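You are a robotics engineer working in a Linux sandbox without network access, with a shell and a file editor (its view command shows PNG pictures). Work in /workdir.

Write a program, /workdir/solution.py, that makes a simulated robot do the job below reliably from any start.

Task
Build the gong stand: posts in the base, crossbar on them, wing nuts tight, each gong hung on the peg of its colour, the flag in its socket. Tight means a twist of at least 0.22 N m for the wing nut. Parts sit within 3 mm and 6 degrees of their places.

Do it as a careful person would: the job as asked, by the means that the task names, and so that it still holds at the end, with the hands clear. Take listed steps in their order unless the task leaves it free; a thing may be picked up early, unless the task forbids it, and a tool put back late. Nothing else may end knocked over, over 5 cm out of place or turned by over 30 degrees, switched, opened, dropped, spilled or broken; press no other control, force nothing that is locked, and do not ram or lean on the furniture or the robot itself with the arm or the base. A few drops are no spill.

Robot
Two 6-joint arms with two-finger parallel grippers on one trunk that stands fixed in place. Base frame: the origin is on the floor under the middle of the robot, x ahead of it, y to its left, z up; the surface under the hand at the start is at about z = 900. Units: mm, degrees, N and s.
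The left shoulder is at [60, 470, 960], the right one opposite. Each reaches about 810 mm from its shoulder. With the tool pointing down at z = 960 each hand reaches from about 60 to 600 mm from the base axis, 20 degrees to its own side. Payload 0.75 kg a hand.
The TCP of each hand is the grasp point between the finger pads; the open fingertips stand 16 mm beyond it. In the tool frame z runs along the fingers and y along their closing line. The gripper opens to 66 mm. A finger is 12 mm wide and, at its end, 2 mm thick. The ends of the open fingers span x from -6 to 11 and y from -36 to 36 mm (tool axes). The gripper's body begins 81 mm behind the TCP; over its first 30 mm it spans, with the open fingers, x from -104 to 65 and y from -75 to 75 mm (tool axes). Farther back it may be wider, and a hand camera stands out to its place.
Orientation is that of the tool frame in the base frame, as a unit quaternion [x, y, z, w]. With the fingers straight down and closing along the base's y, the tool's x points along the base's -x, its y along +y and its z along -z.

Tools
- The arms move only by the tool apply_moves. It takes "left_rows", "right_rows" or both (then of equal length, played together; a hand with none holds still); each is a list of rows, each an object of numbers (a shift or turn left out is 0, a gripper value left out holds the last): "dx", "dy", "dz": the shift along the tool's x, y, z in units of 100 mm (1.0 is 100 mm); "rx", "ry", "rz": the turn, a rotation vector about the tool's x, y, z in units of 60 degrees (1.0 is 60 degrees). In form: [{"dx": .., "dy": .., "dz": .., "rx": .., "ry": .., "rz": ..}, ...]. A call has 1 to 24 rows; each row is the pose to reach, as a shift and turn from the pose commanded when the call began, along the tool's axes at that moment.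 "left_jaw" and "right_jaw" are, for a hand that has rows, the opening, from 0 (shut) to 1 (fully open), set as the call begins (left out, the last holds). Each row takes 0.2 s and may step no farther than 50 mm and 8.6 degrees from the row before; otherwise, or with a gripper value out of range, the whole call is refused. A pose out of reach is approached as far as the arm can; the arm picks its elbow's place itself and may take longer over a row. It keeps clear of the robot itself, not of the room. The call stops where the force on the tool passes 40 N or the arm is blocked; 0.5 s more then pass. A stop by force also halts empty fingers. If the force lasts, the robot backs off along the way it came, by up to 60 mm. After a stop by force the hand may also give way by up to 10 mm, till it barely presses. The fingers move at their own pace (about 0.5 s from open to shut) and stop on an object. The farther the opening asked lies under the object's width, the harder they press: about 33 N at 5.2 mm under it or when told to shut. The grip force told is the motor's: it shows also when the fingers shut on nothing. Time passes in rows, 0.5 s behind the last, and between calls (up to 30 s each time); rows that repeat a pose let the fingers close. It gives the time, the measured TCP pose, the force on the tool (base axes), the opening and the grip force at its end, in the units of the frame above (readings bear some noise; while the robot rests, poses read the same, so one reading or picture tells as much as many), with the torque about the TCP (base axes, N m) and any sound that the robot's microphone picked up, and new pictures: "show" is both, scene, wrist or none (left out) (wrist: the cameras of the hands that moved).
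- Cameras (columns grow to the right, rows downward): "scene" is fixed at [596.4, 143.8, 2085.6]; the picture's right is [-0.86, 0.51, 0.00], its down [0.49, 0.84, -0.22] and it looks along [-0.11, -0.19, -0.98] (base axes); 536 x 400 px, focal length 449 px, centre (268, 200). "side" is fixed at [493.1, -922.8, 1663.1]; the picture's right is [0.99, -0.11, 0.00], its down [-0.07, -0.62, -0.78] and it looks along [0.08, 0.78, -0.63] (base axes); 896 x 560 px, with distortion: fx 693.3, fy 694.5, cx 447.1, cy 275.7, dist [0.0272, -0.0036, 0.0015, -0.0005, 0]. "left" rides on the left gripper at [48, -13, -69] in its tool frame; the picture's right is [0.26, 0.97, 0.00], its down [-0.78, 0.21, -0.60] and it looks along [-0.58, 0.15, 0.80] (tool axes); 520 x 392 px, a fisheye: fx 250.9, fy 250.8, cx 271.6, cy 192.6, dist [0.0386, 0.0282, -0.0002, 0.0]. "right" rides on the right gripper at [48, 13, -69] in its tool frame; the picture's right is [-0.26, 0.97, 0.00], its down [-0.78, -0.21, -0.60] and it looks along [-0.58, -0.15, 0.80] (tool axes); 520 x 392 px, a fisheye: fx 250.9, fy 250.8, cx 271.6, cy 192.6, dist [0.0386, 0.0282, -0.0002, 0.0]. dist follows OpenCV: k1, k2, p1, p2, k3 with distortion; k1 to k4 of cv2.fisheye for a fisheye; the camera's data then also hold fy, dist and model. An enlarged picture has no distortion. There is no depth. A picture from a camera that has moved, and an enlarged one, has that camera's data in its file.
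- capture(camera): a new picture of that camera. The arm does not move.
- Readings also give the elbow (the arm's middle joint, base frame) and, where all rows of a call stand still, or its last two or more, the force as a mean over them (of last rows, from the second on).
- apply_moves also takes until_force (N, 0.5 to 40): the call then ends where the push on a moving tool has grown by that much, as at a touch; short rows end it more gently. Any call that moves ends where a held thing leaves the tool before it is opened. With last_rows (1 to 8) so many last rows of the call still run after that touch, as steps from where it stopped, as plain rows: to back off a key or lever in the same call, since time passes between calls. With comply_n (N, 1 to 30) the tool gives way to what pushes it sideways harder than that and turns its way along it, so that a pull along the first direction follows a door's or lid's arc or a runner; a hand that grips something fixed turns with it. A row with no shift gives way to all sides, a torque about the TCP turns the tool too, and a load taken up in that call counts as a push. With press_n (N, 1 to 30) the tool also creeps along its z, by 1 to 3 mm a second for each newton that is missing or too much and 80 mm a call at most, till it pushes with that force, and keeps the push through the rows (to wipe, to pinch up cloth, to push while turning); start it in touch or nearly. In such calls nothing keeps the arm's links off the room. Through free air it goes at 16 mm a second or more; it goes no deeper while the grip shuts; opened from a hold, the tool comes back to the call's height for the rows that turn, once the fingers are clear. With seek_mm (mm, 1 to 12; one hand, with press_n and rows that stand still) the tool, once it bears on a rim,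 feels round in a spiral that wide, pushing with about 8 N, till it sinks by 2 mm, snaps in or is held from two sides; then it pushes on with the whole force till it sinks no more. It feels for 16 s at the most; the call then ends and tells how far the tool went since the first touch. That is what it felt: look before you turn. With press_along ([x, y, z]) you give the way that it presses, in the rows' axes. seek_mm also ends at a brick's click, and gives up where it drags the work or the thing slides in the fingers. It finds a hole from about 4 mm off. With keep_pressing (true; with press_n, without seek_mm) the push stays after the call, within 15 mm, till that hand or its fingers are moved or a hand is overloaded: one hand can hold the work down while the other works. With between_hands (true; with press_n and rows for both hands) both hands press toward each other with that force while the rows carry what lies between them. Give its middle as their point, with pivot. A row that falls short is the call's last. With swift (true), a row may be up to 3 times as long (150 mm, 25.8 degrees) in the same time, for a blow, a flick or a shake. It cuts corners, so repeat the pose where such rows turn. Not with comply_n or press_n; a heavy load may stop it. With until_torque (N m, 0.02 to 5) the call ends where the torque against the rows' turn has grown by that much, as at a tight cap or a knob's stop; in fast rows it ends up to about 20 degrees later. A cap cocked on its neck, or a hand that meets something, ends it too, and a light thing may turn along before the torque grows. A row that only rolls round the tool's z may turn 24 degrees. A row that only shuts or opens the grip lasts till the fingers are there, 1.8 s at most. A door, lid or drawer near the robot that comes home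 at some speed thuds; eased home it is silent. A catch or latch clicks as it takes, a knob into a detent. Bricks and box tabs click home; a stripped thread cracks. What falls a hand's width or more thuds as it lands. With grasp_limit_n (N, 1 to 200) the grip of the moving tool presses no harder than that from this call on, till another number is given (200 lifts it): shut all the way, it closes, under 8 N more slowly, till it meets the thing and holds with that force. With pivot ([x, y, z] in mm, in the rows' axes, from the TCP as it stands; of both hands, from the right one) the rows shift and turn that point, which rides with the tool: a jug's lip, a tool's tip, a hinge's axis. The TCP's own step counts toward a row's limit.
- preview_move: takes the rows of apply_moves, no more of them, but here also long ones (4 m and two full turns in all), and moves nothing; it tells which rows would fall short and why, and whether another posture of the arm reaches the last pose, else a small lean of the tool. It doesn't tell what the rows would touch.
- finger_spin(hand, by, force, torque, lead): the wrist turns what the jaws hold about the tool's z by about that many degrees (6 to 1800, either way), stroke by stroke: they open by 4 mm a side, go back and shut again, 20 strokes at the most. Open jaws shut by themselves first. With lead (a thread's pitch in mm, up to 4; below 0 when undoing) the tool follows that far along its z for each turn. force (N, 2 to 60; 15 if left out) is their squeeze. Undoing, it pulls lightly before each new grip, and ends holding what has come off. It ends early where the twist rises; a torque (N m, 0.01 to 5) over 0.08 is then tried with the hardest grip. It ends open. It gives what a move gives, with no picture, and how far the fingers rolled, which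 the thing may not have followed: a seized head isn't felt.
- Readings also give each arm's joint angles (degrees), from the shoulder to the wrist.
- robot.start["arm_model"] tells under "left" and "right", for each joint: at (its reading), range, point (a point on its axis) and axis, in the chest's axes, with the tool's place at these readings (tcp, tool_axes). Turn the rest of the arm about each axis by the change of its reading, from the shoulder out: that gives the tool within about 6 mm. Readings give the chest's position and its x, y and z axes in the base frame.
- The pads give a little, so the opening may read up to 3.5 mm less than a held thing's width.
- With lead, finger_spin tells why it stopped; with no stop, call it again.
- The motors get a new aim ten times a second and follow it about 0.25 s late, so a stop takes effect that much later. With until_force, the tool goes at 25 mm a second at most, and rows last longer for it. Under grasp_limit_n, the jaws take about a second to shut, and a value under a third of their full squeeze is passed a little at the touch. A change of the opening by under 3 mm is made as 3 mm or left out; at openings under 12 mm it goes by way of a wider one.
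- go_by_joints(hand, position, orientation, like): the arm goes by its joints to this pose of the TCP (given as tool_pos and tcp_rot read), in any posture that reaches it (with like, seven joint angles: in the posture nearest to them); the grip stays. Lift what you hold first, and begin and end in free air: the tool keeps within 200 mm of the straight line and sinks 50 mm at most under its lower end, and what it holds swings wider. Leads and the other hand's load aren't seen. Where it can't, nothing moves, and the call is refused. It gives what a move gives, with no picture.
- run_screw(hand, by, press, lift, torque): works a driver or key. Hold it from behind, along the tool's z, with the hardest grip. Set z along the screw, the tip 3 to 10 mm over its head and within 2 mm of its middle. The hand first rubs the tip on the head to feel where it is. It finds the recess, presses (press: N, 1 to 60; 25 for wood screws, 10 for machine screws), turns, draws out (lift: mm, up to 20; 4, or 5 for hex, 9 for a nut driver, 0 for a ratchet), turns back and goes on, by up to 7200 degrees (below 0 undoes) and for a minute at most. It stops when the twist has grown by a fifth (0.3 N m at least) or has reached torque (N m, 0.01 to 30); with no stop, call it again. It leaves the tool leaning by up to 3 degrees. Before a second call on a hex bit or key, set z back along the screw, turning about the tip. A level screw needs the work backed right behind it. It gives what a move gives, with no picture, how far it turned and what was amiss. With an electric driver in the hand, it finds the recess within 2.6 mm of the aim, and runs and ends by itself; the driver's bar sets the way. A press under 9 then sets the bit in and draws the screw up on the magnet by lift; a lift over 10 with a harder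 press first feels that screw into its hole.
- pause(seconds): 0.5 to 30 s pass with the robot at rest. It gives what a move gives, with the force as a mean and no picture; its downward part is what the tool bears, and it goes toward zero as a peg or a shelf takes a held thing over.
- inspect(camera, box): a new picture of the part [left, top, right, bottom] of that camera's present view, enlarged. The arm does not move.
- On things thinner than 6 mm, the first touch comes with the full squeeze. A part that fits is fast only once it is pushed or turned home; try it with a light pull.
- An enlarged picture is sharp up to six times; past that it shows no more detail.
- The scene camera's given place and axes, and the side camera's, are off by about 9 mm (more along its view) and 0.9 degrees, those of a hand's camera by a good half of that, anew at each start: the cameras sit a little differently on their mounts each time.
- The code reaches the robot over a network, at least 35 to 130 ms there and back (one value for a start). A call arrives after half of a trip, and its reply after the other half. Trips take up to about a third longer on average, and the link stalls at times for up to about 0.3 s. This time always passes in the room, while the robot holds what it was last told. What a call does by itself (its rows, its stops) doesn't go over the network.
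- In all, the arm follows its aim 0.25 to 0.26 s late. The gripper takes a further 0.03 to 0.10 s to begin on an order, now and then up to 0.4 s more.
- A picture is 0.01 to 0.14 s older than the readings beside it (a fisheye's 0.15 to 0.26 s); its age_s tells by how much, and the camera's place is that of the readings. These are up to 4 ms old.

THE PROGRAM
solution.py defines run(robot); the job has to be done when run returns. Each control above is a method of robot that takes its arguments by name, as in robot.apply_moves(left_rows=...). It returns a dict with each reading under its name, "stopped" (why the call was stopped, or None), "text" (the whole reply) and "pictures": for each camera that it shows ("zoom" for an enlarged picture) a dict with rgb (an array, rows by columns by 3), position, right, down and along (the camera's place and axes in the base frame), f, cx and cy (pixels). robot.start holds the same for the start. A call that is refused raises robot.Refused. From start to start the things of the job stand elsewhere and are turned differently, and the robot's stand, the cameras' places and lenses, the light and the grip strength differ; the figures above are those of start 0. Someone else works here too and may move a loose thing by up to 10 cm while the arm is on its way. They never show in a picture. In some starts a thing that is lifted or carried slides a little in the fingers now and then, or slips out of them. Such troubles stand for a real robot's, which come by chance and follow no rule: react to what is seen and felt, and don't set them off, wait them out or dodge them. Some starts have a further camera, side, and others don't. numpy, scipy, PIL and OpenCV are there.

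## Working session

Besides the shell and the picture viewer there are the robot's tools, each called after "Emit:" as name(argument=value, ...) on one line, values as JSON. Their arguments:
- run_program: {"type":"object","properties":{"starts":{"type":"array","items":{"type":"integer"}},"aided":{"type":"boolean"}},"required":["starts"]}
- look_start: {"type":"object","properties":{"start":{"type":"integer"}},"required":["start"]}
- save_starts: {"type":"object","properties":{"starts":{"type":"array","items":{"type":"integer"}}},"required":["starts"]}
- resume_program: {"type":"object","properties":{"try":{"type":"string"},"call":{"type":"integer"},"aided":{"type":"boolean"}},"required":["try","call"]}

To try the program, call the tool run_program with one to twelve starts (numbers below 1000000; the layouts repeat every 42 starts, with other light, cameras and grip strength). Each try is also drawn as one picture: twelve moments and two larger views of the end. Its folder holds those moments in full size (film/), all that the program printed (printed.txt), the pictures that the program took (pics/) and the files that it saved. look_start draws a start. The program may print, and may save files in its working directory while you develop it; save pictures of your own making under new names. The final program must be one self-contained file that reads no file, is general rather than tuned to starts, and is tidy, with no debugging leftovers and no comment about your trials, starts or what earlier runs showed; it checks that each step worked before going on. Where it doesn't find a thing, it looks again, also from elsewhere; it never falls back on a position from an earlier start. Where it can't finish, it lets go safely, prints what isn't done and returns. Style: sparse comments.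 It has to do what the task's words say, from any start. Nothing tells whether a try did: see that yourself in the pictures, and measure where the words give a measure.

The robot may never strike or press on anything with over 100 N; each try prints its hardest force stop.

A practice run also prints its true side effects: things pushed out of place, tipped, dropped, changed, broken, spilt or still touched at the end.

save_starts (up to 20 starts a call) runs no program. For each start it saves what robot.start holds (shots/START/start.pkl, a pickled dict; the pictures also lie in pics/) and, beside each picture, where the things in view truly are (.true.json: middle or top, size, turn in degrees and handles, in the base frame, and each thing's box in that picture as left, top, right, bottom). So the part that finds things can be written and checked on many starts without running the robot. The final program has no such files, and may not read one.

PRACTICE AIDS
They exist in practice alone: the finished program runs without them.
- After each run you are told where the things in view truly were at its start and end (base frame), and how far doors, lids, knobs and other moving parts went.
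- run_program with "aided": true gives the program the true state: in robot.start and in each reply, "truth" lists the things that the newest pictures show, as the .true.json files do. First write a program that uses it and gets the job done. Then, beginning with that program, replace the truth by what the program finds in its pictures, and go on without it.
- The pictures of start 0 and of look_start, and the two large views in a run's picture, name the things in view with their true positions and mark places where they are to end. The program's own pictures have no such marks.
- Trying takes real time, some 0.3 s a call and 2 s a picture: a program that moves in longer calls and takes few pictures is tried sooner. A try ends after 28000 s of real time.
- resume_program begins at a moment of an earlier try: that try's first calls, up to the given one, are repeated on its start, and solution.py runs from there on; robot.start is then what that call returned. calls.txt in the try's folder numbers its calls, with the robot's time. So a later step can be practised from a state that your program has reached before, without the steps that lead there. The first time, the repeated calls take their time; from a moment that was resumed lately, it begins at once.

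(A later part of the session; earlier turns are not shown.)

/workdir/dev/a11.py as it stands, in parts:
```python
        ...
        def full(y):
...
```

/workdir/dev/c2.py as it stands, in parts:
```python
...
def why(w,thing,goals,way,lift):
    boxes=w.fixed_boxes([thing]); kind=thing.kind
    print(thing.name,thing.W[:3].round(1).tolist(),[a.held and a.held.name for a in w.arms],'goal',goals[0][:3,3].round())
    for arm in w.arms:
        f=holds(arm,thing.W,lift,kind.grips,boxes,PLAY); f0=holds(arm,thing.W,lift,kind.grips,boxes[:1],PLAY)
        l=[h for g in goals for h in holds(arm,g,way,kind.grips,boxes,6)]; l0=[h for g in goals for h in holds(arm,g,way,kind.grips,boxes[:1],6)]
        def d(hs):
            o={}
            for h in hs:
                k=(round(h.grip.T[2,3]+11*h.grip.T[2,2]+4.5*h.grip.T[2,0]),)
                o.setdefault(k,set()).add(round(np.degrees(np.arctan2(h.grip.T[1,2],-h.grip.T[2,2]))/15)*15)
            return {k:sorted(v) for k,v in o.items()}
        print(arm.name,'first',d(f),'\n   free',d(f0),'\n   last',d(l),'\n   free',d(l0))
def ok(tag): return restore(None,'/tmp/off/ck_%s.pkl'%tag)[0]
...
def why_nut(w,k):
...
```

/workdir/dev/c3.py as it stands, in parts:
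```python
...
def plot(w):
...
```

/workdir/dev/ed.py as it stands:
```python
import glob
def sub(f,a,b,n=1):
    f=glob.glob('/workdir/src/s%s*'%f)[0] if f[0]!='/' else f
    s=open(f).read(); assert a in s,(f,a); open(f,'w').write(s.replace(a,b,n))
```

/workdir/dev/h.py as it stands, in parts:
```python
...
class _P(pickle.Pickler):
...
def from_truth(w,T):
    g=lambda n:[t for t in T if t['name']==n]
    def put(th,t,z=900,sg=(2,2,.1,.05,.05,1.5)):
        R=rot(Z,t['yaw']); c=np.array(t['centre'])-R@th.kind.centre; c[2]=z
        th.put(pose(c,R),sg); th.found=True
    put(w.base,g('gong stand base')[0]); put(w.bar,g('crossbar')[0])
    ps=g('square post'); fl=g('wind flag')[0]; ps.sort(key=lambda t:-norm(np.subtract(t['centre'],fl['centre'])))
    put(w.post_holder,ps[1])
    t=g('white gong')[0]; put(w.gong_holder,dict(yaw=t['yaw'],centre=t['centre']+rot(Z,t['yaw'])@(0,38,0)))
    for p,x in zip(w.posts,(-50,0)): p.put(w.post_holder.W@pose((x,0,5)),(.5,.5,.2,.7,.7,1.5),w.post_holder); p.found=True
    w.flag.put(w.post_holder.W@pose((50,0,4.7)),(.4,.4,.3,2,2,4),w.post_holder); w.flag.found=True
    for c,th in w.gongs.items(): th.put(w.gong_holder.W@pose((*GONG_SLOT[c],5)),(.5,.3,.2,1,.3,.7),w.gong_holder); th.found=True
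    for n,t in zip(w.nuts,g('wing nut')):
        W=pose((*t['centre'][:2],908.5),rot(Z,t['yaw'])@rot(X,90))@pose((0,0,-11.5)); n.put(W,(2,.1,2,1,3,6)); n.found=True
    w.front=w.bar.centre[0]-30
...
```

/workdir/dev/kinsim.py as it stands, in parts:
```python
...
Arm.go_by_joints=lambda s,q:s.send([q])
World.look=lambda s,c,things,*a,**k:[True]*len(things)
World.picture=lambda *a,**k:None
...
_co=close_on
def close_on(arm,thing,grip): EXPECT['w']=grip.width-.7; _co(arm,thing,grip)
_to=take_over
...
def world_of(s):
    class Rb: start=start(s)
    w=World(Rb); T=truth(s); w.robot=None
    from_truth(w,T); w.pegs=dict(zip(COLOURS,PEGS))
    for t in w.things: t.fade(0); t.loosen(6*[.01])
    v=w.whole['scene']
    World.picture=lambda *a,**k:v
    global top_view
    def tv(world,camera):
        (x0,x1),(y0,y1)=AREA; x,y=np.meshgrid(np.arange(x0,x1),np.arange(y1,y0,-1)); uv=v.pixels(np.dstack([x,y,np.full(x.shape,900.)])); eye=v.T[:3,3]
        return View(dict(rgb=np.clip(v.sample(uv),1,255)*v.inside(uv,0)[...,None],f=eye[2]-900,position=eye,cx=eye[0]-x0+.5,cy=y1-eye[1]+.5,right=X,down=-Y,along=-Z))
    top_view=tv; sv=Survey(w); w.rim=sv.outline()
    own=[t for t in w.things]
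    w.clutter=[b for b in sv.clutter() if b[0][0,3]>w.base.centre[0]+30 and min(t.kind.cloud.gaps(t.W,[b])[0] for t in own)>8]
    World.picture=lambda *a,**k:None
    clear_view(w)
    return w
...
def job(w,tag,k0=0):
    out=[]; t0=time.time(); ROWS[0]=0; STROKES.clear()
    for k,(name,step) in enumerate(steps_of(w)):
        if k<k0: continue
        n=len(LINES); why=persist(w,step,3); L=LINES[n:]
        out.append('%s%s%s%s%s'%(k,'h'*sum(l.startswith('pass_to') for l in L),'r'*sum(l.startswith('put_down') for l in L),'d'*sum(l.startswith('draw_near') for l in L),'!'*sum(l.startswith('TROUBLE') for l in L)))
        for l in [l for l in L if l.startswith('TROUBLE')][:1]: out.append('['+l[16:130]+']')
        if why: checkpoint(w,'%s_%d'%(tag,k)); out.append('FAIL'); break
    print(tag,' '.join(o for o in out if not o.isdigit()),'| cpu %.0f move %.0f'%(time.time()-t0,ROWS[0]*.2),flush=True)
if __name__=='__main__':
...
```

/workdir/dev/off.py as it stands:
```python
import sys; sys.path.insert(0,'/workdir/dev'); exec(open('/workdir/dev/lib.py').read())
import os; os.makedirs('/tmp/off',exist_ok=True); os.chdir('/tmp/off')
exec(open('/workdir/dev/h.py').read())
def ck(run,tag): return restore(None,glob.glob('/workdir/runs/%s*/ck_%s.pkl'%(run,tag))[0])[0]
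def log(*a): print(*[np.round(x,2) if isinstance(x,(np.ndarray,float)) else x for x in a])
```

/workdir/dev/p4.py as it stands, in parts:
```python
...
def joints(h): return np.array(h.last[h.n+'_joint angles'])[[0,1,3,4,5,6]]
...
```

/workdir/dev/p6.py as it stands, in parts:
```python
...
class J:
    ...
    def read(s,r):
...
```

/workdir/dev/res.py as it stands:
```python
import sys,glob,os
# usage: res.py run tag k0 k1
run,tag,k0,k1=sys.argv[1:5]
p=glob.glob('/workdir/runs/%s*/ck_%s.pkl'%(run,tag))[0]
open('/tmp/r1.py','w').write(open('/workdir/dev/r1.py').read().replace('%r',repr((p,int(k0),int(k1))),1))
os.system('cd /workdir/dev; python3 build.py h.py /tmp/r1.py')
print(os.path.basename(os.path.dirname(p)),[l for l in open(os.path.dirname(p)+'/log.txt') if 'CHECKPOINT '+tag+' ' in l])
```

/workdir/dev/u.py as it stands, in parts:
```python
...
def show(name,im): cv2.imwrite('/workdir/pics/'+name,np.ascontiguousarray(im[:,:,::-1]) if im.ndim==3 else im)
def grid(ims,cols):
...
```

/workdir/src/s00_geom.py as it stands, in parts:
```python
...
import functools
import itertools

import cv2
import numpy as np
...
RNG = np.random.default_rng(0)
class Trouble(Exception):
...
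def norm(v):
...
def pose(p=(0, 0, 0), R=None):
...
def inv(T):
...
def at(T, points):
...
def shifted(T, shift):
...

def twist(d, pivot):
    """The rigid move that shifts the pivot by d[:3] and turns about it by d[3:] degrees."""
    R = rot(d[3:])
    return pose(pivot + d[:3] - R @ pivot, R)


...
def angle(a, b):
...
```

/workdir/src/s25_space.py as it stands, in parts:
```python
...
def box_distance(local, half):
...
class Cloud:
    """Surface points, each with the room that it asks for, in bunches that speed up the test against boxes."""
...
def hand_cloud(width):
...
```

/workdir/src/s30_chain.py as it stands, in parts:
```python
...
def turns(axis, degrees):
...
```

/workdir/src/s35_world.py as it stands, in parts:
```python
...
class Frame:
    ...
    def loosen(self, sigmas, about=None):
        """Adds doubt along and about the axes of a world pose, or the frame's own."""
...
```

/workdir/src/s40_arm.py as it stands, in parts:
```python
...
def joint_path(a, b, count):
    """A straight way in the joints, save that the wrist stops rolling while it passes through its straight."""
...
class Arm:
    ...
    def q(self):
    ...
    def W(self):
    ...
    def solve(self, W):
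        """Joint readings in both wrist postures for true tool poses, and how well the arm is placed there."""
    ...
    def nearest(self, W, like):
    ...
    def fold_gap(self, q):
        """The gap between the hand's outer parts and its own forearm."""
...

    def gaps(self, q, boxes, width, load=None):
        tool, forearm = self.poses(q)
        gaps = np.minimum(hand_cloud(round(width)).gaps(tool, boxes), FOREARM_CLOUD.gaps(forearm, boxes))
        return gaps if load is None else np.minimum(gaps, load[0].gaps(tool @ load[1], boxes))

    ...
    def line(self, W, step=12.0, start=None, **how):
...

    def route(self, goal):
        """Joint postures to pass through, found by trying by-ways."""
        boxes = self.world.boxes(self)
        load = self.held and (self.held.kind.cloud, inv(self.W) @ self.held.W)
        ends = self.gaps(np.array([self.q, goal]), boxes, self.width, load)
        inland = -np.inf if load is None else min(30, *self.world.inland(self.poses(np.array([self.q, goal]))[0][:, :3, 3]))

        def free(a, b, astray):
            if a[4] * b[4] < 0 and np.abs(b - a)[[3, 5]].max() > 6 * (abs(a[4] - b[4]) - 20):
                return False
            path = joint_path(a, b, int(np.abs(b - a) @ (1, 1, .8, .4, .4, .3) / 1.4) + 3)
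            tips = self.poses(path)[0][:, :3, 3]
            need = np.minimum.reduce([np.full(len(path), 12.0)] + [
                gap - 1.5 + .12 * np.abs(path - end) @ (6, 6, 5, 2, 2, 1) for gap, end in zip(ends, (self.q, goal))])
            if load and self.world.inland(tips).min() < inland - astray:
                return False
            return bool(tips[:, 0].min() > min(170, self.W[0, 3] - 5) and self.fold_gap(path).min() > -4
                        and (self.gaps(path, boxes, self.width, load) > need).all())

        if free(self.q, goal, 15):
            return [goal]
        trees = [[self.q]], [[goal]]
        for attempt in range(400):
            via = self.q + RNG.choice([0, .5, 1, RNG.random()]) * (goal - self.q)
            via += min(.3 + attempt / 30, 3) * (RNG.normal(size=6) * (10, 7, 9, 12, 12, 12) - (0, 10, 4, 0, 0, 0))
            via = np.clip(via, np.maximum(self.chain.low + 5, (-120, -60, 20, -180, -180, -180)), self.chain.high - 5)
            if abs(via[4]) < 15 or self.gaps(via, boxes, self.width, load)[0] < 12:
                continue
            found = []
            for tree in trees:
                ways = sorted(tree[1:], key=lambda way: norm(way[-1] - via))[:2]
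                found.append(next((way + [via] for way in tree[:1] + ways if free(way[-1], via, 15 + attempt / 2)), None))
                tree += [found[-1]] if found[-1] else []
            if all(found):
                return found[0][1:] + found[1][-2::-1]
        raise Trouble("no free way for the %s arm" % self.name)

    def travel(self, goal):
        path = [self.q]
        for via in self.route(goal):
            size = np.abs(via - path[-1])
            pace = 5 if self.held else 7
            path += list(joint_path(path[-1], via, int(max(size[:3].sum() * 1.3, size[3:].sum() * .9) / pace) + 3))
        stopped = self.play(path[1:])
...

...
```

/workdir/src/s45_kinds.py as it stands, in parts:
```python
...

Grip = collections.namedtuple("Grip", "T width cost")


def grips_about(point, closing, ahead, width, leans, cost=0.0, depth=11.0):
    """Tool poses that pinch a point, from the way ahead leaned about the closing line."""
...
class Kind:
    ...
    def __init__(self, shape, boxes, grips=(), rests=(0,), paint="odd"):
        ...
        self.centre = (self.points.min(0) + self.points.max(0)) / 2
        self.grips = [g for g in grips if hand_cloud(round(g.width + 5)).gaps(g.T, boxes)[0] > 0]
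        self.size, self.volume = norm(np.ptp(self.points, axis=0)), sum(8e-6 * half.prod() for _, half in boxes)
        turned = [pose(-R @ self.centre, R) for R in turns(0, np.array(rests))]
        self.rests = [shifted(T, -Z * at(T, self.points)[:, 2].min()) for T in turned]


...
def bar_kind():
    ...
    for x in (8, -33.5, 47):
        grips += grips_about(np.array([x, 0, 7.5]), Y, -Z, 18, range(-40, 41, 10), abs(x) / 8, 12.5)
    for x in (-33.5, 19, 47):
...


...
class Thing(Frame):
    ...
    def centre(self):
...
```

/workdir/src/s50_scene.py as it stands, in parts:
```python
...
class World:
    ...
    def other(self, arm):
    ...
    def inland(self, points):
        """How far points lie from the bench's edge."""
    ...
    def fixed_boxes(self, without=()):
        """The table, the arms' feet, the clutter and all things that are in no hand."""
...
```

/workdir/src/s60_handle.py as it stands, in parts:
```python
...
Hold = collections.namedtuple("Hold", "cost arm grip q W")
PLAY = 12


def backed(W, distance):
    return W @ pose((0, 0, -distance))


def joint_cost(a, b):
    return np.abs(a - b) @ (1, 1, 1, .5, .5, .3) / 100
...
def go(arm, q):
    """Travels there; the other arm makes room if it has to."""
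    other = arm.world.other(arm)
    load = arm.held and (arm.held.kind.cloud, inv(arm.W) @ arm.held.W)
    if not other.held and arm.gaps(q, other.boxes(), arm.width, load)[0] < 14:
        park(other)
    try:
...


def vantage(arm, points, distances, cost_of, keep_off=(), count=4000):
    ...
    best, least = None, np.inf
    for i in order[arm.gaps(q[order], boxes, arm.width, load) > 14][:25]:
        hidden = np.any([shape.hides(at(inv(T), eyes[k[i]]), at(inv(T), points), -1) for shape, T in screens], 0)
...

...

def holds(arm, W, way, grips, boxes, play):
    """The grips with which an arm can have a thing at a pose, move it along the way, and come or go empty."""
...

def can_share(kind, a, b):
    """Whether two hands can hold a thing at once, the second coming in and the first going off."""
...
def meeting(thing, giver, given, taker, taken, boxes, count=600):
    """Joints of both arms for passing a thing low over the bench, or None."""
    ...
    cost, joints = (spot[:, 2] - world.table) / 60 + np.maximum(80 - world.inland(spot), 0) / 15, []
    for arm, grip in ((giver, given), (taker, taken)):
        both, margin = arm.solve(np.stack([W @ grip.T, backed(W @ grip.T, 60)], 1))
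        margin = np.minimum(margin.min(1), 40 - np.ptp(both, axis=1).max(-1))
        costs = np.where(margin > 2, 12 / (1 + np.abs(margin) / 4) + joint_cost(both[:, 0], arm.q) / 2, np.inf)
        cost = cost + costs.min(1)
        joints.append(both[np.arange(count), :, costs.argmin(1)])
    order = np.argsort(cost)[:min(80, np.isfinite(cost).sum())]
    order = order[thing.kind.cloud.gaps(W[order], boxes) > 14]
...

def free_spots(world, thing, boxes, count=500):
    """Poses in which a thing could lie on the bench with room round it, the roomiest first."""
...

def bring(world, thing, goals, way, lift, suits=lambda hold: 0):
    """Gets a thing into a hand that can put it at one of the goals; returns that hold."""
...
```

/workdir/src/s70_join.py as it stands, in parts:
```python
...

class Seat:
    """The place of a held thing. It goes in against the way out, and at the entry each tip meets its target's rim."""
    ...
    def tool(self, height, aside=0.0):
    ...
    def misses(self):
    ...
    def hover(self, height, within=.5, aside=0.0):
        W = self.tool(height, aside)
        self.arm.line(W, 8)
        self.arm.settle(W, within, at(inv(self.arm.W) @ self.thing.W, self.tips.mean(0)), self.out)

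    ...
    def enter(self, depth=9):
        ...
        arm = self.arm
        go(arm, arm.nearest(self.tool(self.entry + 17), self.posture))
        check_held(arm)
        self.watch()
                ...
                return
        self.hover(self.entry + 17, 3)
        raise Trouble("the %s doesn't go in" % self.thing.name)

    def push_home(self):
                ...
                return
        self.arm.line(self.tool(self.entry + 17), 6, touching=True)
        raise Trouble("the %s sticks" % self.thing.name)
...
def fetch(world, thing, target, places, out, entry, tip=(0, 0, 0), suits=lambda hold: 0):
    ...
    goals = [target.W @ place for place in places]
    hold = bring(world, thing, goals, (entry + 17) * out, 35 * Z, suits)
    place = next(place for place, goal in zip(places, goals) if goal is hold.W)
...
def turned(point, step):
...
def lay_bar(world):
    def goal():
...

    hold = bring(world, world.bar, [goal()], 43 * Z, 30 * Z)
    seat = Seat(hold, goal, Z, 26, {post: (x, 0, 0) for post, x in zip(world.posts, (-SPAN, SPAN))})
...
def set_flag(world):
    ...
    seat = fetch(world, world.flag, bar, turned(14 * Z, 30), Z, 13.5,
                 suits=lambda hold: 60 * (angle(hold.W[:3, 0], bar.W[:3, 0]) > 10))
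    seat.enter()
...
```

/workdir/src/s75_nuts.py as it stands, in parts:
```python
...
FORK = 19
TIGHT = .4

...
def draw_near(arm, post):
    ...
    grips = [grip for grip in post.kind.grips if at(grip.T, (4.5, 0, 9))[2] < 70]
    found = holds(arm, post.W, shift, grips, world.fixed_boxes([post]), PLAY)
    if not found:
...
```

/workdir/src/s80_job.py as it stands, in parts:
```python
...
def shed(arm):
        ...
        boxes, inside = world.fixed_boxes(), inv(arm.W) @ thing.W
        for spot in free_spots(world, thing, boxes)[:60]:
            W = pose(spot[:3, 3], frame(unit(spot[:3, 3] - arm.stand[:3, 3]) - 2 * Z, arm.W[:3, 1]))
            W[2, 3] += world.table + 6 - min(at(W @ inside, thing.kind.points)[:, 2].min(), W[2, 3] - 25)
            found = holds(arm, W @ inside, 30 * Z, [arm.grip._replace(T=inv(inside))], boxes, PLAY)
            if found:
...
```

View /workdir/pics/m.png

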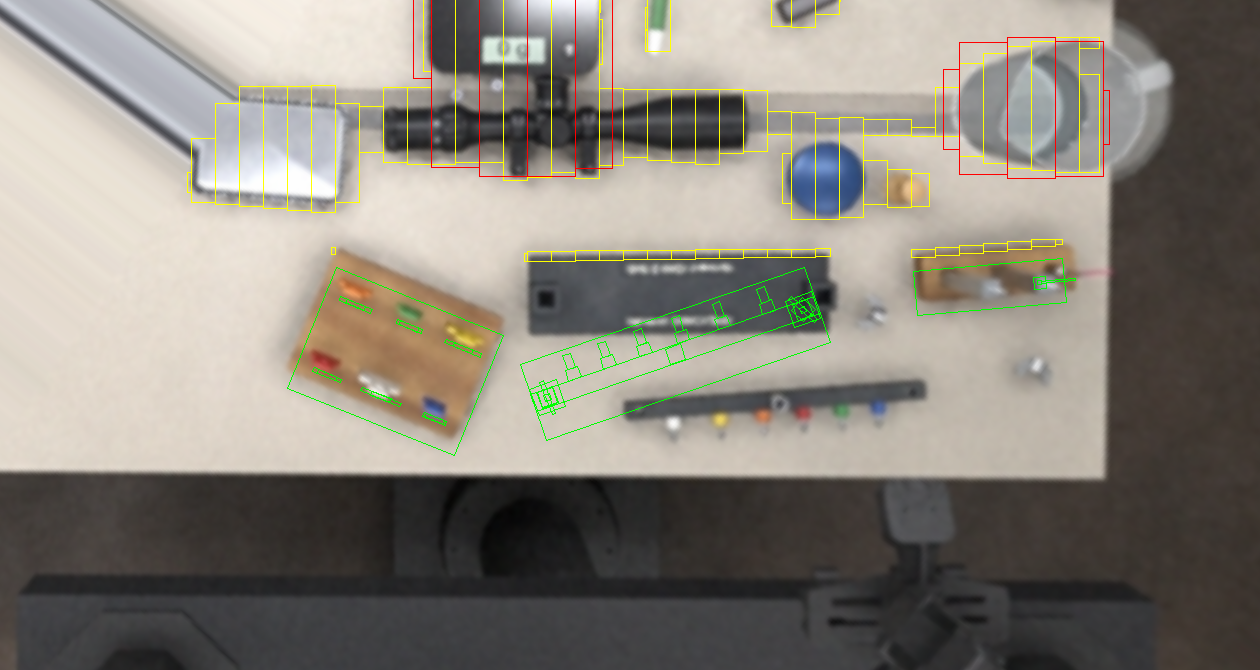

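```bash
cd /workdir/dev
cat > /tmp/e.py <<'E'
from ed import sub
sub('/workdir/dev/h.py',"    put(w.base,g('gong stand base')[0]);","    b=dict(g('gong stand base')[0]); b['yaw']=b['yaw']%180-180; put(w.base,b);")
s=open('/workdir/src/s60_handle.py').read()
a,b=s.index('def holds('),s.index('def can_share(')
s=s[:a]+'''def reaches(arm, tools, way, back=40):
    """The arm's joints at tool poses, backed off from them and moved along the way; and how awkward that is."""
    moved = tools.copy()
    moved[..., :3, 3] += way
    both, margin = arm.solve(np.stack([tools, backed(tools, back), moved], -3))
    margin, both = np.minimum(margin.min(-2), 40 - np.ptp(both, axis=-3).max(-1)), both.swapaxes(-2, -3)
    cost = 12 / (1 + np.abs(margin) / 4) + joint_cost(both[..., 0, :], arm.q) / 2
    return both, np.where(margin > 0, cost, np.inf)


def holds(arm, poses, way, grips, boxes, play, suits=lambda W: 0):
    """The grips with which an arm can have a thing at one of the poses, move it along the way, and come or go empty."""
    if not grips:
        return []
    both, costs = reaches(arm, np.array(poses) @ np.array([grip.T for grip in grips])[:, None], way)
    both = both.reshape(len(grips), -1, 3, 6)
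    costs = (costs + np.array([suits(W) for W in poses])[:, None]).reshape(len(grips), -1)
    widths, found = np.array([grip.width for grip in grips]), {}
    for rank, choice in enumerate(costs.argsort(1).T[:16]):
        wanted = np.isfinite(costs[np.arange(len(grips)), choice]) & [rank < 3 or k not in found for k in range(len(grips))]
        for width in set(widths[wanted]):
            i = np.flatnonzero(wanted & (widths == width))
            gap = np.full(len(i), np.inf)
            for mix, room in (((1, 0, 0), play), ((.7, .3, 0), play), ((0, 1, 0), play), ((0, 0, 1), 0)):
                free = gap > .5
                gap[free] = np.minimum(gap[free], arm.gaps(mix @ both[i[free], choice[i[free]]], boxes, width + room))
            for k, g in zip(i[gap > .5], gap[gap > .5]):
                hold = Hold(costs[k, choice[k]] + 14 / (1 + g) + grips[k].cost, arm, grips[k], both[k, choice[k], 0],
                            poses[choice[k] // 2])
                found[k] = min(hold, found.get(k, hold), key=COST)
    return sorted(found.values(), key=COST)


'''+s[b:]
a,b=s.index('''    for arm, grip in ((giver, given), (taker, taken)):
        both'''),s.index('    order = np.argsort(cost)[:min(80')
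s=s[:a]+'''    for arm, grip in ((giver, given), (taker, taken)):
        both, costs = reaches(arm, W @ grip.T, 5 * Z, 60)
        cost = cost + costs.min(1)
        joints.append(both[np.arange(count), costs.argmin(1)])
'''+s[b:]
a,b=s.index('def free_spots('),s.index('def close_on(')
s=s[:a]+'''def free_spots(world, thing, boxes, count=2500):
    """Poses in which a thing could lie on the bench, and how cramped it is there."""
    spots = RNG.uniform((230, -330, world.table + 2), (world.base.centre[0] + 60, 330, world.table + 2), (count, 3))
    poses = np.tile(np.eye(4), (count, 1, 1))
    poses[:, :3, :3], poses[:, :3, 3] = turns(2, RNG.uniform(0, 360, count)), spots
    poses = poses @ thing.kind.rests[0]
    room = np.min([box_distance(at(inv(T), spots), half) for T, half in boxes[1:]] + [world.inland(spots) - 15], 0)
    good = np.flatnonzero(room > 12)
    good = good[thing.kind.cloud.gaps(poses[good], boxes[1:]) > 8]
    return poses[good], np.maximum(60 - room[good], 0) / 3


def relay(world, thing, starts, ends, boxes):
    """A first hold, and one to lay the thing down so that it can be taken up in a grip that ends the job."""
    poses, cramped = free_spots(world, thing, boxes)
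    groups, total = [], cramped
    for group in (starts, ends):
        group = [h for h in group if len(poses) and
                 hand_cloud(round(h.grip.width + PLAY)).gaps(poses[0] @ h.grip.T, boxes[:1])[0] > 2][:24]
        if not group:
            return None
        total = total + np.min([h.cost + reaches(h.arm, poses @ h.grip.T, 30 * Z)[1].min(1) for h in group], 0)
        groups.append(group)
    options = []
    for k in np.argsort(total)[:min(40, np.isfinite(total).sum())]:
        downs, ups = ([(h.cost + there.cost, h, there) for arm in world.arms for there in
                       holds(arm, [poses[k]], 30 * Z, [h.grip for h in group if h.arm is arm], boxes, PLAY)
                       for h in group if h.arm is arm and h.grip is there.grip] for group in groups)
        options += [(cost + min(map(COST, ups)) + cramped[k], a, b) for cost, a, b in downs if ups]
        if len(options) > 8:
            break
    return min(options, key=COST)[1:] if options else None


def plan(world, thing, goals, way, lift, suits):
    """The hold of a thing where it is now, and the next: at a goal, in the other hand or on a free spot."""
    boxes, kind = world.fixed_boxes([thing]), thing.kind
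    holder = next((arm for arm in world.arms if arm.held is thing), None)
    if holder:
        starts = [Hold(0.0, holder, Grip(inv(thing.W) @ holder.W, holder.grip.width, 0.0), holder.q, thing.W)]
    else:
        starts = sorted((h for arm in world.arms for h in holds(arm, [thing.W], lift, kind.grips, boxes, PLAY)), key=COST)
    ends = sorted((h for arm in world.arms for h in
                   holds(arm, goals, way, kind.grips + [h.grip for h in starts if arm is holder], boxes, 6, suits)), key=COST)
    chains = [(a.cost + b.cost - a.grip.cost, a, b) for a in starts for b in ends if a.arm is b.arm and a.grip is b.grip]
    passable = kind.size > 50
    chains += [(a.cost + b.cost + 25, a, b) for a in starts for b in ends
               if passable and a.arm is not b.arm and a.grip.T[:3, 2] @ b.grip.T[:3, 2] < .3]
    for _, a, b in sorted(chains, key=COST)[:1500]:
        if a.arm is b.arm or can_share(kind, a.grip, b.grip) and meeting(thing, a.arm, a.grip, b.arm, b.grip, boxes):
            return a, b
    for a, b in sorted(itertools.product(starts[:8], ends[:8]), key=lambda pair: pair[0].cost + pair[1].cost):
        helper = world.other(a.arm)
        for grip in kind.grips if a.arm is b.arm and passable else ():
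            if (grip.cost < 10 and can_share(kind, a.grip, grip) and can_share(kind, grip, b.grip)
                    and meeting(thing, a.arm, a.grip, helper, grip, boxes)
                    and meeting(thing, helper, grip, b.arm, b.grip, boxes)):
                return a, Hold(0.0, helper, grip, None, None)
    found = relay(world, thing, starts, ends, boxes)
    if not found:
        raise Trouble("no grip brings the %s to its place" % thing.name)
    return found


'''+s[b:]
s=s.replace('PLAY = 12\n','PLAY = 12\nCOST = operator.itemgetter(0)\n').replace('suits=lambda hold: 0','suits=lambda W: 0')
open('/workdir/src/s60_handle.py','w').write(s)
sub('00','import itertools\n','import itertools\nimport operator\n')
sub('70','suits=lambda hold: 0','suits=lambda W: 0')
sub('70','suits=lambda hold: 60 * (angle(hold.W[:3, 0], bar.W[:3, 0]) > 10)','suits=lambda W: 60 * (angle(W[:3, 0], bar.W[:3, 0]) > 10)')
sub('75','holds(arm, post.W, shift','holds(arm, [post.W], shift')
sub('80','''        for spot in free_spots(world, thing, boxes)[:60]:
''','''        spots, cramped = free_spots(world, thing, boxes)
        for spot in spots[np.argsort(cramped + np.linalg.norm(spots[:, :3, 3] - arm.W[:3, 3], axis=1) / 30)[:60]]:
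''')
sub('80','holds(arm, W @ inside, 30','holds(arm, [W @ inside], 30')
sub('/workdir/dev/kinsim.py',"    out=[]; t0=time.time();","    b0=w.base.W.copy(); out=[]; t0=time.time();")
sub('/workdir/dev/kinsim.py',"'| cpu %.0f move %.0f'%(time.time()-t0,ROWS[0]*.2)","'| cpu %.0f move %.0f base %.0f %.0f'%(time.time()-t0,ROWS[0]*.2,norm((w.base.W-b0)[:3,3]),angle(w.base.W[:3,0],b0[:3,0]))")
E
PYTHONPATH=. python3 /tmp/e.py; export OMP_NUM_THREADS=1 OPENBLAS_NUM_THREADS=1; (timeout 570 python3 kinsim.py 2 5 0 1 8 9 10 11 12 13 2>&1 | tail -12) & (timeout 570 python3 kinsim.py 025_start4 14 15 16 17 18 19 20 21 22 2>&1 | tail -12); wait
```

```text
2 0h 2h 3r 5d 6d 7h 11h | cpu 19 move 790 base 52 2
5 2h 3r 5d 7h 9h 10h 11h 12h | cpu 22 move 770 base 42 18
0 1!!! [no free way for the right arm route<travel<go<reach_for<pick<bring<fetch<set_post] FAIL | cpu 23 move 53 base 0 0
1 7h 11h 13!!! [no free way for the right arm route<travel<go<reach_for<pick<bring<fetch<set_flag] FAIL | cpu 39 move 592 base 0 0
8 7h 9h 11h 13!!! [no free way for the right arm route<travel<go<reach_for<pick<bring<fetch<set_flag] FAIL | cpu 39 move 628 base 0 0
9 0h 2h 4!!! [no grip brings the wing nut to its place plan<g<bring<fetch<start_nut] FAIL | cpu 10 move 190 base 0 0
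10 1!!! [no free way for the right arm route<travel<go<reach_for<pick<bring<fetch<set_post] FAIL | cpu 24 move 55 base 0 0
11  | cpu 19 move 553 base 0 0
12 3!!! [no grip brings the wing nut to its place plan<g<bring<fetch<start_nut] FAIL | cpu 7 move 121 base 0 0
13 1!!! [no free way for the right arm route<travel<go<reach_for<pick<bring<fetch<set_post] FAIL | cpu 25 move 48 base 0 0
025_start4 0h 2h 3r 6d | cpu 15 move 642 base 48 20
14 0h 2h 3r 4r 5d 6d 7h | cpu 23 move 731 base 61 2
15 2h 7h 11h | cpu 19 move 645 base 0 0
16 0h 2h 3r 6d | cpu 17 move 664 base 19 8
17 2h 5d 7h 9h 10h 11h 12h | cpu 26 move 776 base 51 20
18 2h 9h 11h | cpu 18 move 660 base 0 0
19 1! [no free way for the right arm route<travel<go<reach_for<pick<bring<fetch<set_post] 2h 5d 7h 9h 10h 11h 12h | cpu 45 move 791 base 51 20
20 13!!! [no free way for the right arm route<travel<go<reach_for<pick<bring<fetch<set_flag] FAIL | cpu 39 move 548 base 0 0
21 0h 3r | cpu 21 move 594 base 0 0
22 7h | cpu 15 move 594 base 0 0
```

```bash
cd /workdir/dev; cat > c4.py <<'E'
exec(open('c3.py').read().split("if __name__")[0])
for tag,k in (('0_1',1),('10_1',1),('1_13',13),('20_13',13)):
    w=ok(tag)
    if k==1: th=w.posts[1]; goals=[w.base.W@p for p in turned((135,0,8),90)]; way=43*Z
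    else: th=w.flag; goals=[w.bar.W@p for p in turned(14*Z,30)]; way=30*Z
    a,b=plan(w,th,goals,way,35*Z,lambda W:0); arm=a.arm
    g=arm.nearest(backed(th.W@a.grip.T,40),a.q)
    print(tag,th.centre,arm.name,a.cost,'now',arm.q,arm.W[:3,3],'goal',g,arm.poses(g)[0][:3,2:].T,arm.gaps(np.array([arm.q,g]),w.boxes(arm),arm.width),arm.fold_gap(g))
why_nut(ok('9_4'),1); why_nut(ok('12_3'),0)
show('m.png',grid([plot(ok(t)) [150:560] for t in ('0_1','9_4','12_3')],1))
E
python3 c4.py
```

```text
Traceback (most recent call last):
  File "/workdir/dev/c4.py", line 1, in <module>
    exec(open('c3.py').read().split("if __name__")[0])
    ~~~~^^^^^^^^^^^^^^^^^^^^^^^^^^^^^^^^^^^^^^^^^^^^^^
  File "<string>", line 1
    exec(open('c2.py').read().split("
                                    ^
SyntaxError: unterminated string literal (detected at line 1)
```

```bash
cd /workdir/dev; (sed '/^if __name__/,$d' c2.py; sed '1d;/^if __name__/,$d' c3.py) > dbg.py; sed -i "1s#.*#exec(open('dbg.py').read())#" c4.py; python3 c4.py
```

```text
plan 0.4s post ('right', 2.8, array([ 0.,  0., -1.]), array([ 4.,  0., 74.])) ('right', 2.6, array([ 0.,  0., -1.]), array([ 4.,  0., 74.]))
0_1 [ 447. -378.  974.] right 2.8396245952686883 now [ 41.01  47.24  45.39  34.67  58.62 124.41] [ 465.53   10.86 1008.86] goal [12.77 19.06 76.72  0.   84.22 83.75] [[   0.      0.     -1.  ]
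 [ 448.47 -382.25 1019.  ]] [15.  6.] 58.208152801713084
plan 0.4s post ('right', 2.8, array([ 0.,  0., -1.]), array([ 4.,  0., 74.])) ('right', 2.6, array([ 0.,  0., -1.]), array([ 4.,  0., 74.]))
10_1 [ 377. -365.  974.] right 2.84007311097568 now [ 48.27  39.62  51.72  22.67  67.47 130.82] [ 384.44    0.98 1016.51] goal [ 17.57   6.75  91.86   0.    81.39 108.57] [[   0.      0.     -1.  ]
 [ 376.92 -369.5  1019.  ]] [9.69 6.  ] 57.386540261499064
plan 1.4s flag ('right', 3.7, array([-0.9,  0. , -0.5]), array([ 7., -0., 41.])) ('right', 3.0, array([-0.9,  0. , -0.5]), array([ 7., -0., 41.]))
1_13 [ 428.18 -420.79  942.2 ] right 3.685895808240671 now [  8.81  -0.48  99.77  65.62  78.28 -64.09] [ 349.56 -245.04 1131.2 ] goal [ -24.42   20.62  106.32   60.42   79.22 -126.62] [[   0.22    0.84   -0.5 ]
 [ 421.21 -446.79  966.1 ]] [15.   11.25] 53.32658422914477
plan 1.5s flag ('right', 3.9, array([-0.7,  0. , -0.7]), array([ 5., -0., 43.])) ('right', 3.3, array([-0.7,  0. , -0.7]), array([ 5., -0., 43.]))
20_13 [ 391.71 -375.01  942.2 ] right 3.8563162067106562 now [  38.     -4.    108.58   82.76   38.69 -117.73] [ 311.47 -116.35 1135.18] goal [ -11.47    8.97  109.93   48.39   70.98 -112.23] [[   0.12    0.7    -0.71]
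 [ 388.61 -392.62  975.94]] [15. 11.] 58.17779896512336
wing nut [[0.0, 0.0, -1.0, 595.5], [-1.0, 0.0, -0.0, -314.6], [0.0, 1.0, 0.0, 908.5]] [None, None] goal [ 510. -142. 1040.]Traceback (most recent call last):
  File "/workdir/dev/c4.py", line 9, in <module>
    why_nut(ok('9_4'),1); why_nut(ok('12_3'),0)
    ~~~~~~~^^^^^^^^^^^^^
  File "<string>", line 20, in why_nut
  File "<string>", line 7, in why
  File "/workdir/src/s60_handle.py", line 109, in holds
    gap[free] = np.minimum(gap[free], arm.gaps(mix @ both[i[free], choice[i[free]]], boxes, width + room))
                                                     ~~~~^^^^^^^^^^^^^^^^^^^^^^^^^^
IndexError: index 2 is out of bounds for axis 1 with size 2
```

```bash
cd /workdir/dev; sed -i 's/holds(arm,thing.W,/holds(arm,[thing.W],/g; s/\[h for g in goals for h in holds(arm,g,way,kind.grips,\(boxes\|boxes\[:1\]\),6)\]/holds(arm,goals,way,kind.grips,\1,6)/g' dbg.py; cat > c4.py <<'E'
exec(open('dbg.py').read())
w=ok('1_13'); th=w.flag; goals=[w.bar.W@p for p in turned(14*Z,30)]; way=30*Z
a,b=plan(w,th,goals,way,35*Z,lambda W:60 * (angle(W[:3, 0], w.bar.W[:3, 0]) > 10)); arm=a.arm
g=arm.nearest(backed(th.W@a.grip.T,40),a.q)
print(g,arm.width,[ (d,arm.gaps(arm.nearest(backed(th.W@a.grip.T,d),a.q),w.boxes(arm),arm.width)) for d in (0,20,40,50,60,80)],arm.gaps(g,th.boxes,arm.width))
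why_nut(ok('9_4'),1); why_nut(ok('12_3'),0)
show('m.png',grid([plot(ok(t)) [150:560] for t in ('9_4','12_3')],1))
E
python3 c4.py
```

```text
plan 1.6s flag ('right', 3.7, array([-0.7,  0. , -0.7]), array([ 5., -0., 43.])) ('right', 3.0, array([-0.7,  0. , -0.7]), array([ 5., -0., 43.]))
[ -17.69   14.62  102.93   47.72   72.69 -111.94] 24 [(0, array([5.7])), (20, array([6.44])), (40, array([11.])), (50, array([11.])), (60, array([11.84])), (80, array([15.]))] [11.]
wing nut [[0.0, 0.0, -1.0, 595.5], [-1.0, 0.0, -0.0, -314.6], [0.0, 1.0, 0.0, 908.5]] [None, None] goal [ 510. -142. 1040.]
left first {} 
   free {} 
   last {(18,): [-75, 75], (19,): [-75, 75]} 
   free {(18,): [-105, -90, -75, 75, 90, 105], (17,): [-105, 105], (19,): [-75, 75]}
right first {} 
   free {(18,): [-90, -75, -60], (17,): [-45], (19,): [-75, -60, -45]} 
   last {(18,): [-105, -90, -75, -60, 60, 75, 90, 105], (17,): [-105, -45, -30, -15, 15, 30, 45, 105], (19,): [-75, -60, -45, 45, 60, 75], (20,): [-30, -15, 15, 30]} 
   free {(18,): [-105, -90, -75, -60, 60, 75, 90, 105], (17,): [-105, -45, -30, -15, 15, 30, 45, 105], (19,): [-75, -60, -45, 45, 60, 75], (20,): [-30, -15, 15, 30]}
wing nut [[1.0, -0.0, 0.3, 510.0], [0.3, 0.0, -1.0, -176.9], [0.0, 1.0, 0.0, 908.5]] [None, None] goal [ 441.  149. 1040.]
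left first {} 
   free {} 
   last {(17,): [-105, -45, -30, -15, 15, 30, 45, 105], (18,): [-105, -90, -75, -60, 60, 75, 90, 105], (20,): [-30, -15, 15, 30], (19,): [-75, -60, -45, 45, 60, 75]} 
   free {(17,): [-105, -45, -30, -15, 15, 30, 45, 105], (18,): [-105, -90, -75, -60, 60, 75, 90, 105], (20,): [-30, -15, 15, 30], (19,): [-75, -60, -45, 45, 60, 75]}
right first {} 
   free {(18,): [-105, -90, -75, -60], (17,): [-105, -45], (19,): [-75, -60, -45]} 
   last {(18,): [-90, -75, -60, 60, 75, 90], (19,): [-75, -60, 60, 75]} 
   free {(18,): [-105, -90, -75, -60, 60, 75, 90, 105], (17,): [-105, 105], (19,): [-75, -60, 60, 75]}
```

View /workdir/pics/m.png

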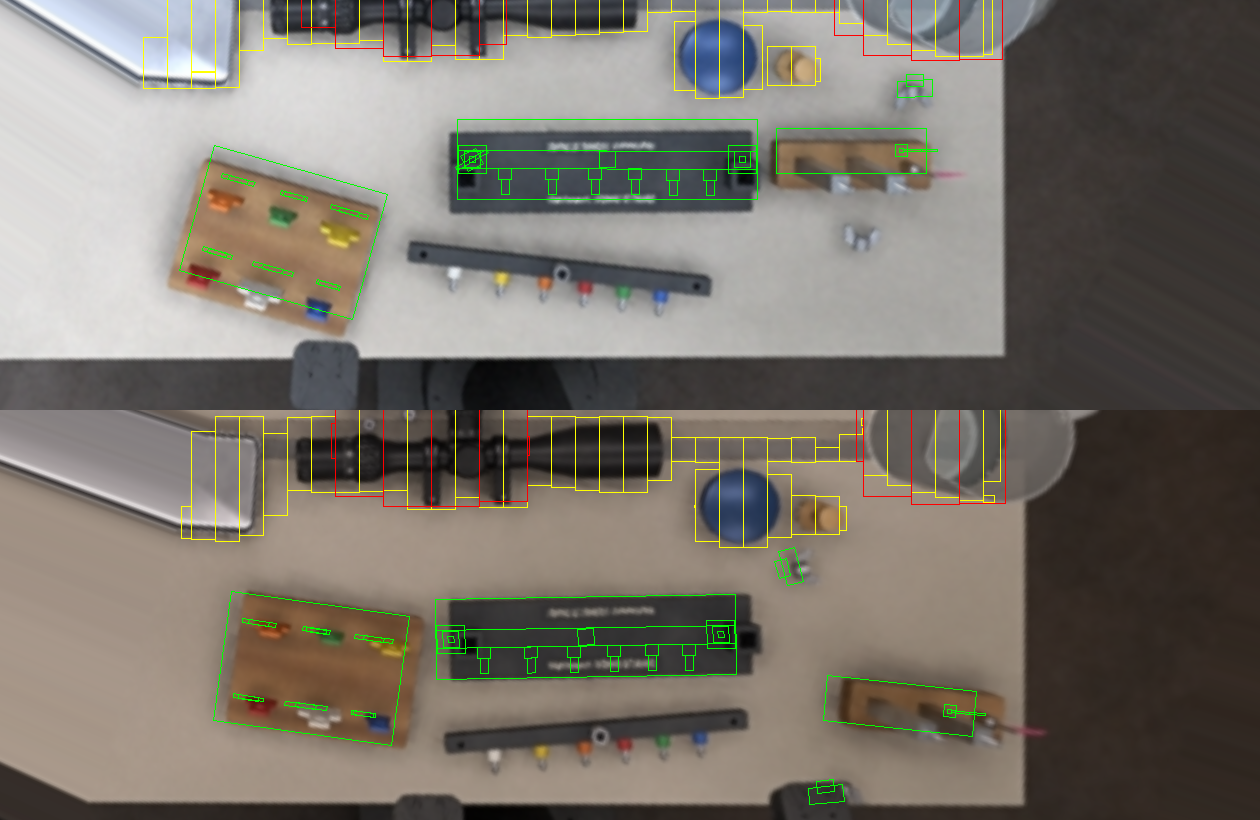

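```bash
cd /workdir/dev; cat > /tmp/e.py <<'E'
from ed import sub
sub('/workdir/dev/kinsim.py',"World.look=lambda","_obs=World.observe; World.note=lambda *a:None\nWorld.look=lambda")
sub('/workdir/dev/kinsim.py',"""    v=w.whole['scene']
""","""    v=w.whole['scene']
    for t in 2*[w.base,w.bar,w.gong_holder,w.post_holder]:
        t.loosen((.5,.5,.1,.1,.1,.5)); _obs(w,v,'scene',t,least=.35)
    v.T=w.cameras['scene'].W
""")
sub('45','''        self.grips = [g for g in grips if hand_cloud(round(g.width + 5)).gaps(g.T, boxes)[0] > 0]
''','''        self.grips = [g for g in grips if hand_cloud(round(g.width + 5)).gaps(g.T, boxes)[0] > 0
                      and hand_cloud(round(g.width + PLAY)).gaps(backed(g.T, 52), boxes)[0] > 13]
''')
sub('60','PLAY = 12\n','')
sub('60','''def backed(W, distance):
    return W @ pose((0, 0, -distance))


''','')
sub('00','''def twist(d''','''def backed(W, distance):
    return W @ pose((0, 0, -distance))


def twist(d''')
sub('45','''"T width cost")
''','''"T width cost")
PLAY = 12
''')
s=open('/workdir/src/s40_arm.py').read()
a,b=s.index('    def route('),s.index('    def travel(')
s=s[:a]+'''    def route(self, goal):
        """Joint postures to pass through, found by trying by-ways; what is carried stays over the bench if it can."""
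        boxes, ends = self.world.boxes(self), np.array([self.q, goal])
        tools, load = self.poses(ends)[0], self.load()
        tight = self.gaps(ends, boxes, self.width, load)
        inland = min(30, *self.world.inland(tools[:, :3, 3])) if load else None

        def free(a, b, attempt):
            if a[4] * b[4] < 0 and np.abs(b - a)[[3, 5]].max() > 6 * (abs(a[4] - b[4]) - 20):
                return False
            path = joint_path(a, b, int(np.abs(b - a) @ (1, 1, .8, .4, .4, .3) / 1.4) + 3)
            tips, widen = self.poses(path)[0][:, :3, 3], .12 / (1 + attempt / 100)
            need = np.min([gap - 1.5 + widen * np.abs(path - end) @ (6, 6, 5, 2, 2, 1) for gap, end in zip(tight, ends)], 0)
            if load and self.world.inland(tips).min() < inland - 15 - attempt / 2:
                return False
            return bool(tips[:, 0].min() > min(170, self.W[0, 3] - 5) and self.fold_gap(path).min() > -4
                        and (self.gaps(path, boxes, self.width, load) > np.minimum(need, 12)).all())

        if free(self.q, goal, 0):
            return [goal]
        trees = [[self.q]], [[goal]]
        for attempt in range(500):
            if attempt % 4 == 3:
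                k = RNG.integers(2)
                via = self.nearest(shifted(backed(tools[k], RNG.uniform(0, 90)), RNG.uniform(0, 70) * Z), ends[k])
            else:
                via = self.q + RNG.choice([0, .5, 1, RNG.random()]) * (goal - self.q)
                via += min(.3 + attempt / 30, 3) * (RNG.normal(size=6) * (10, 7, 9, 12, 12, 12) - (0, 10, 4, 0, 0, 0))
            via = np.clip(via, np.maximum(self.chain.low + 5, (-120, -60, 20, -180, -180, -180)), self.chain.high - 5)
            if abs(via[4]) < 15 or self.gaps(via, boxes, self.width, load)[0] < 10:
                continue
            found = []
            for tree in trees:
                ways = sorted(tree[1:], key=lambda way: norm(way[-1] - via))[:2]
                found.append(next((way + [via] for way in tree[:1] + ways if free(way[-1], via, attempt)), None))
                tree += [found[-1]] if found[-1] else []
            if all(found):
                return found[0][1:] + found[1][-2::-1]
        raise Trouble("no free way for the %s arm" % self.name)

'''+s[b:]
s=s.replace('''    def gaps(self, q, boxes, width, load=None):
''','''    def load(self):
        """The room that the held thing needs in case it has slid, and where it sits on the tool."""
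        if not self.held:
            return None
        points, inside = self.held.kind.points, inv(self.W) @ self.held.W
        return Cloud(points, .1 * np.maximum(np.linalg.norm(at(inside, points), axis=1) - 30, 0)), inside

    def gaps(self, q, boxes, width, load=None):
''')
open('/workdir/src/s40_arm.py','w').write(s)
sub('60','''    load = arm.held and (arm.held.kind.cloud, inv(arm.W) @ arm.held.W)
    if not other.held and arm.gaps(q, other.boxes(), arm.width, load)[0] < 14:''','''    if not other.held and arm.gaps(q, other.boxes(), arm.width, arm.load())[0] < 14:''')
sub('60','''    load = arm.held and (arm.held.kind.cloud, inv(arm.W) @ arm.held.W)
''','')
sub('60','arm.gaps(q[order], boxes, arm.width, load) > 14','arm.gaps(q[order], boxes, arm.width, arm.load()) > 14')
# seat: more headroom, rise first
sub('70','''        go(arm, arm.nearest(self.tool(self.entry + 17), self.posture))
''','''        go(arm, arm.nearest(self.tool(self.entry + headroom(self.thing)), self.posture))
''')
sub('70','''        W = self.tool(height, aside)
        self.arm.line(W, 8)
''','''        low = self.entry + 2 - (self.misses() @ self.out).min()
        if height > self.entry and low > 4:
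            self.arm.line(shifted(self.arm.W, (low + 2) * self.out), 6, touching=True)
        W = self.tool(height, aside)
        self.arm.line(W, 8)
''')
sub('70','''        self.hover(self.entry + 17, 3)
''','''        self.hover(self.entry + headroom(self.thing), 3)
''')
sub('70','''class Seat:''','''def headroom(thing):
    return 15 + thing.kind.size / 15


class Seat:''')
sub('70','(entry + 17) * out','(entry + headroom(thing)) * out')
sub('70','[goal()], 43 * Z','[goal()], (26 + headroom(world.bar)) * Z')
sub('70','self.arm.line(self.tool(self.entry + 17), 6, touching=True)','self.arm.line(self.tool(self.entry + 15), 6, touching=True)')
sub('45','range(-40, 41, 10), abs(x) / 8, 12.5)','range(-40, 41, 10), abs(x) / 4, 12.5)\n        grips += grips_about(np.array([x, 0, 5.8]), Y, -Z, 18, range(-20, 21, 10), abs(x) / 4 - 8, 12.5)')
sub('75','TIGHT = .4','TIGHT = .38')
E
PYTHONPATH=. python3 /tmp/e.py; export OMP_NUM_THREADS=1 OPENBLAS_NUM_THREADS=1; (timeout 570 python3 kinsim.py $(seq 0 2 29) 2>&1 | tail -16) & (timeout 570 python3 kinsim.py $(seq 1 2 29) 2>&1 | tail -16); wait
```

```text
1 7h 11h | cpu 24 move 621 base 0 0
3 2h 5d 7h 9h 11h | cpu 21 move 794 base 28 12
5 2h 3r 5d 7h 9h 10h! [no room to pass the yellow gong pass_to<g<bring<fetch<hang_gong] 11h 12h | cpu 27 move 798 base 42 18
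7 0h 2h 3r 5d 6d 7h 11h | cpu 31 move 772 base 38 4
9 0h 2h 4!!! [no grip brings the wing nut to its place plan<g<bring<fetch<start_nut] FAIL | cpu 11 move 231 base 0 0
11  | cpu 20 move 562 base 0 0
13 4!!! [no grip brings the wing nut to its place plan<g<bring<fetch<start_nut] FAIL | cpu 8 move 162 base 0 0
15 2h 7h 11h | cpu 28 move 694 base 0 0
17 2hh 5d 7h 9h 10h 11h 12h | cpu 21 move 853 base 51 20
19 2h 5d 7h 9h 10h 11h 12h | cpu 25 move 736 base 51 20
21 0h 3r | cpu 21 move 630 base 0 0
23 0h 2h 3r | cpu 21 move 663 base 0 0
25 2h 3!!! [no grip brings the wing nut to its place plan<g<bring<fetch<start_nut] FAIL | cpu 8 move 165 base 0 0
27 2h 5d 7h 9h 11h 12h | cpu 22 move 777 base 33 14
29 2hh 5dd 6d 7h 9!!! [no room to pass the blue gong pass_to<g<bring<fetch<hang_gong] FAIL | cpu 16 move 572 base 72 16
0 5d 7h 11h | cpu 25 move 677 base 24 10
2 0h 2h 3r 5d 6d 7h 11h | cpu 24 move 778 base 52 2
4 2h 3r 6d | cpu 18 move 680 base 46 20
6 0h 2h 3r 5d 6d 7h 11h | cpu 31 move 767 base 66 0
8 4!!! [no grip brings the wing nut to its place plan<g<bring<fetch<start_nut] FAIL | cpu 12 move 170 base 0 0
10 7h 9h 11h 12!!! [no room to pass the orange gong pass_to<g<bring<fetch<hang_gong] FAIL | cpu 18 move 604 base 0 0
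12 3!!! [no grip brings the wing nut to its place plan<g<bring<fetch<start_nut] FAIL | cpu 7 move 124 base 0 0
14 0h 2h 3r 4r 5d 6d 7h 11h | cpu 37 move 830 base 61 2
16 0h 2h 3r 6d | cpu 18 move 658 base 19 8
18 2h 9h 11h | cpu 23 move 716 base 0 0
20  | cpu 20 move 582 base 0 0
22 7h | cpu 19 move 607 base 0 0
24 2hh 5d 7h 9h! [no room to pass the blue gong pass_to<g<bring<fetch<hang_gong] 10h 11h 12h | cpu 24 move 823 base 51 20
26 7h 9h 11h | cpu 19 move 685 base 0 0
28 4!!! [no grip brings the wing nut to its place plan<g<bring<fetch<start_nut] FAIL | cpu 10 move 162 base 0 0
```

```bash
cd /workdir/dev; cat > c4.py <<'E'
exec(open('dbg.py').read())
ims=[]
for t in ('8_4','9_4','12_3','13_4','25_3','28_4'):
    w=ok(t); n=[n for n in sorted(w.nuts,key=lambda n:-n.centre[1]) if not n.mounted][0]
    c=n.centre; im=plot(w); r,cc=int(820-c[0]),int(600-c[1]); im=np.pad(im,((120,120),(120,120),(0,0)))[r:r+240,cc:cc+240]
    ims.append(cv2.resize(im,None,fx=2,fy=2,interpolation=cv2.INTER_CUBIC))
    print(t,c,[(len(holds(a,[n.W],35*Z,n.kind.grips,w.fixed_boxes([n])[:1],12)),len(holds(a,[n.W],35*Z,n.kind.grips,w.fixed_boxes([n]),12)),len(holds(a,[n.W],35*Z,n.kind.grips,w.fixed_boxes([n]),5))) for a in w.arms])
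    cl=w.clutter; w.clutter=[]; print('   no clutter',[len(holds(a,[n.W],35*Z,n.kind.grips,w.fixed_boxes([n]),12)) for a in w.arms])
show('m.png',grid(ims,3))
E
python3 c4.py
```

```text
8_4 [ 481.18 -296.83  908.5 ] [(0, 0, 0), (20, 0, 1)]
   no clutter [0, 13]
9_4 [ 584.25 -314.99  908.5 ] [(0, 0, 0), (16, 0, 0)]
   no clutter [0, 4]
12_3 [ 512.94 -187.76  908.5 ] [(0, 0, 0), (20, 0, 0)]
   no clutter [0, 18]
13_4 [ 464.22 -303.11  908.5 ] [(0, 0, 0), (27, 0, 0)]
   no clutter [0, 11]
25_3 [ 543.24 -270.05  908.5 ] [(0, 0, 0), (16, 0, 2)]
   no clutter [0, 0]
28_4 [ 482.   -405.75  908.5 ] [(0, 0, 0), (28, 0, 0)]
   no clutter [0, 16]
```

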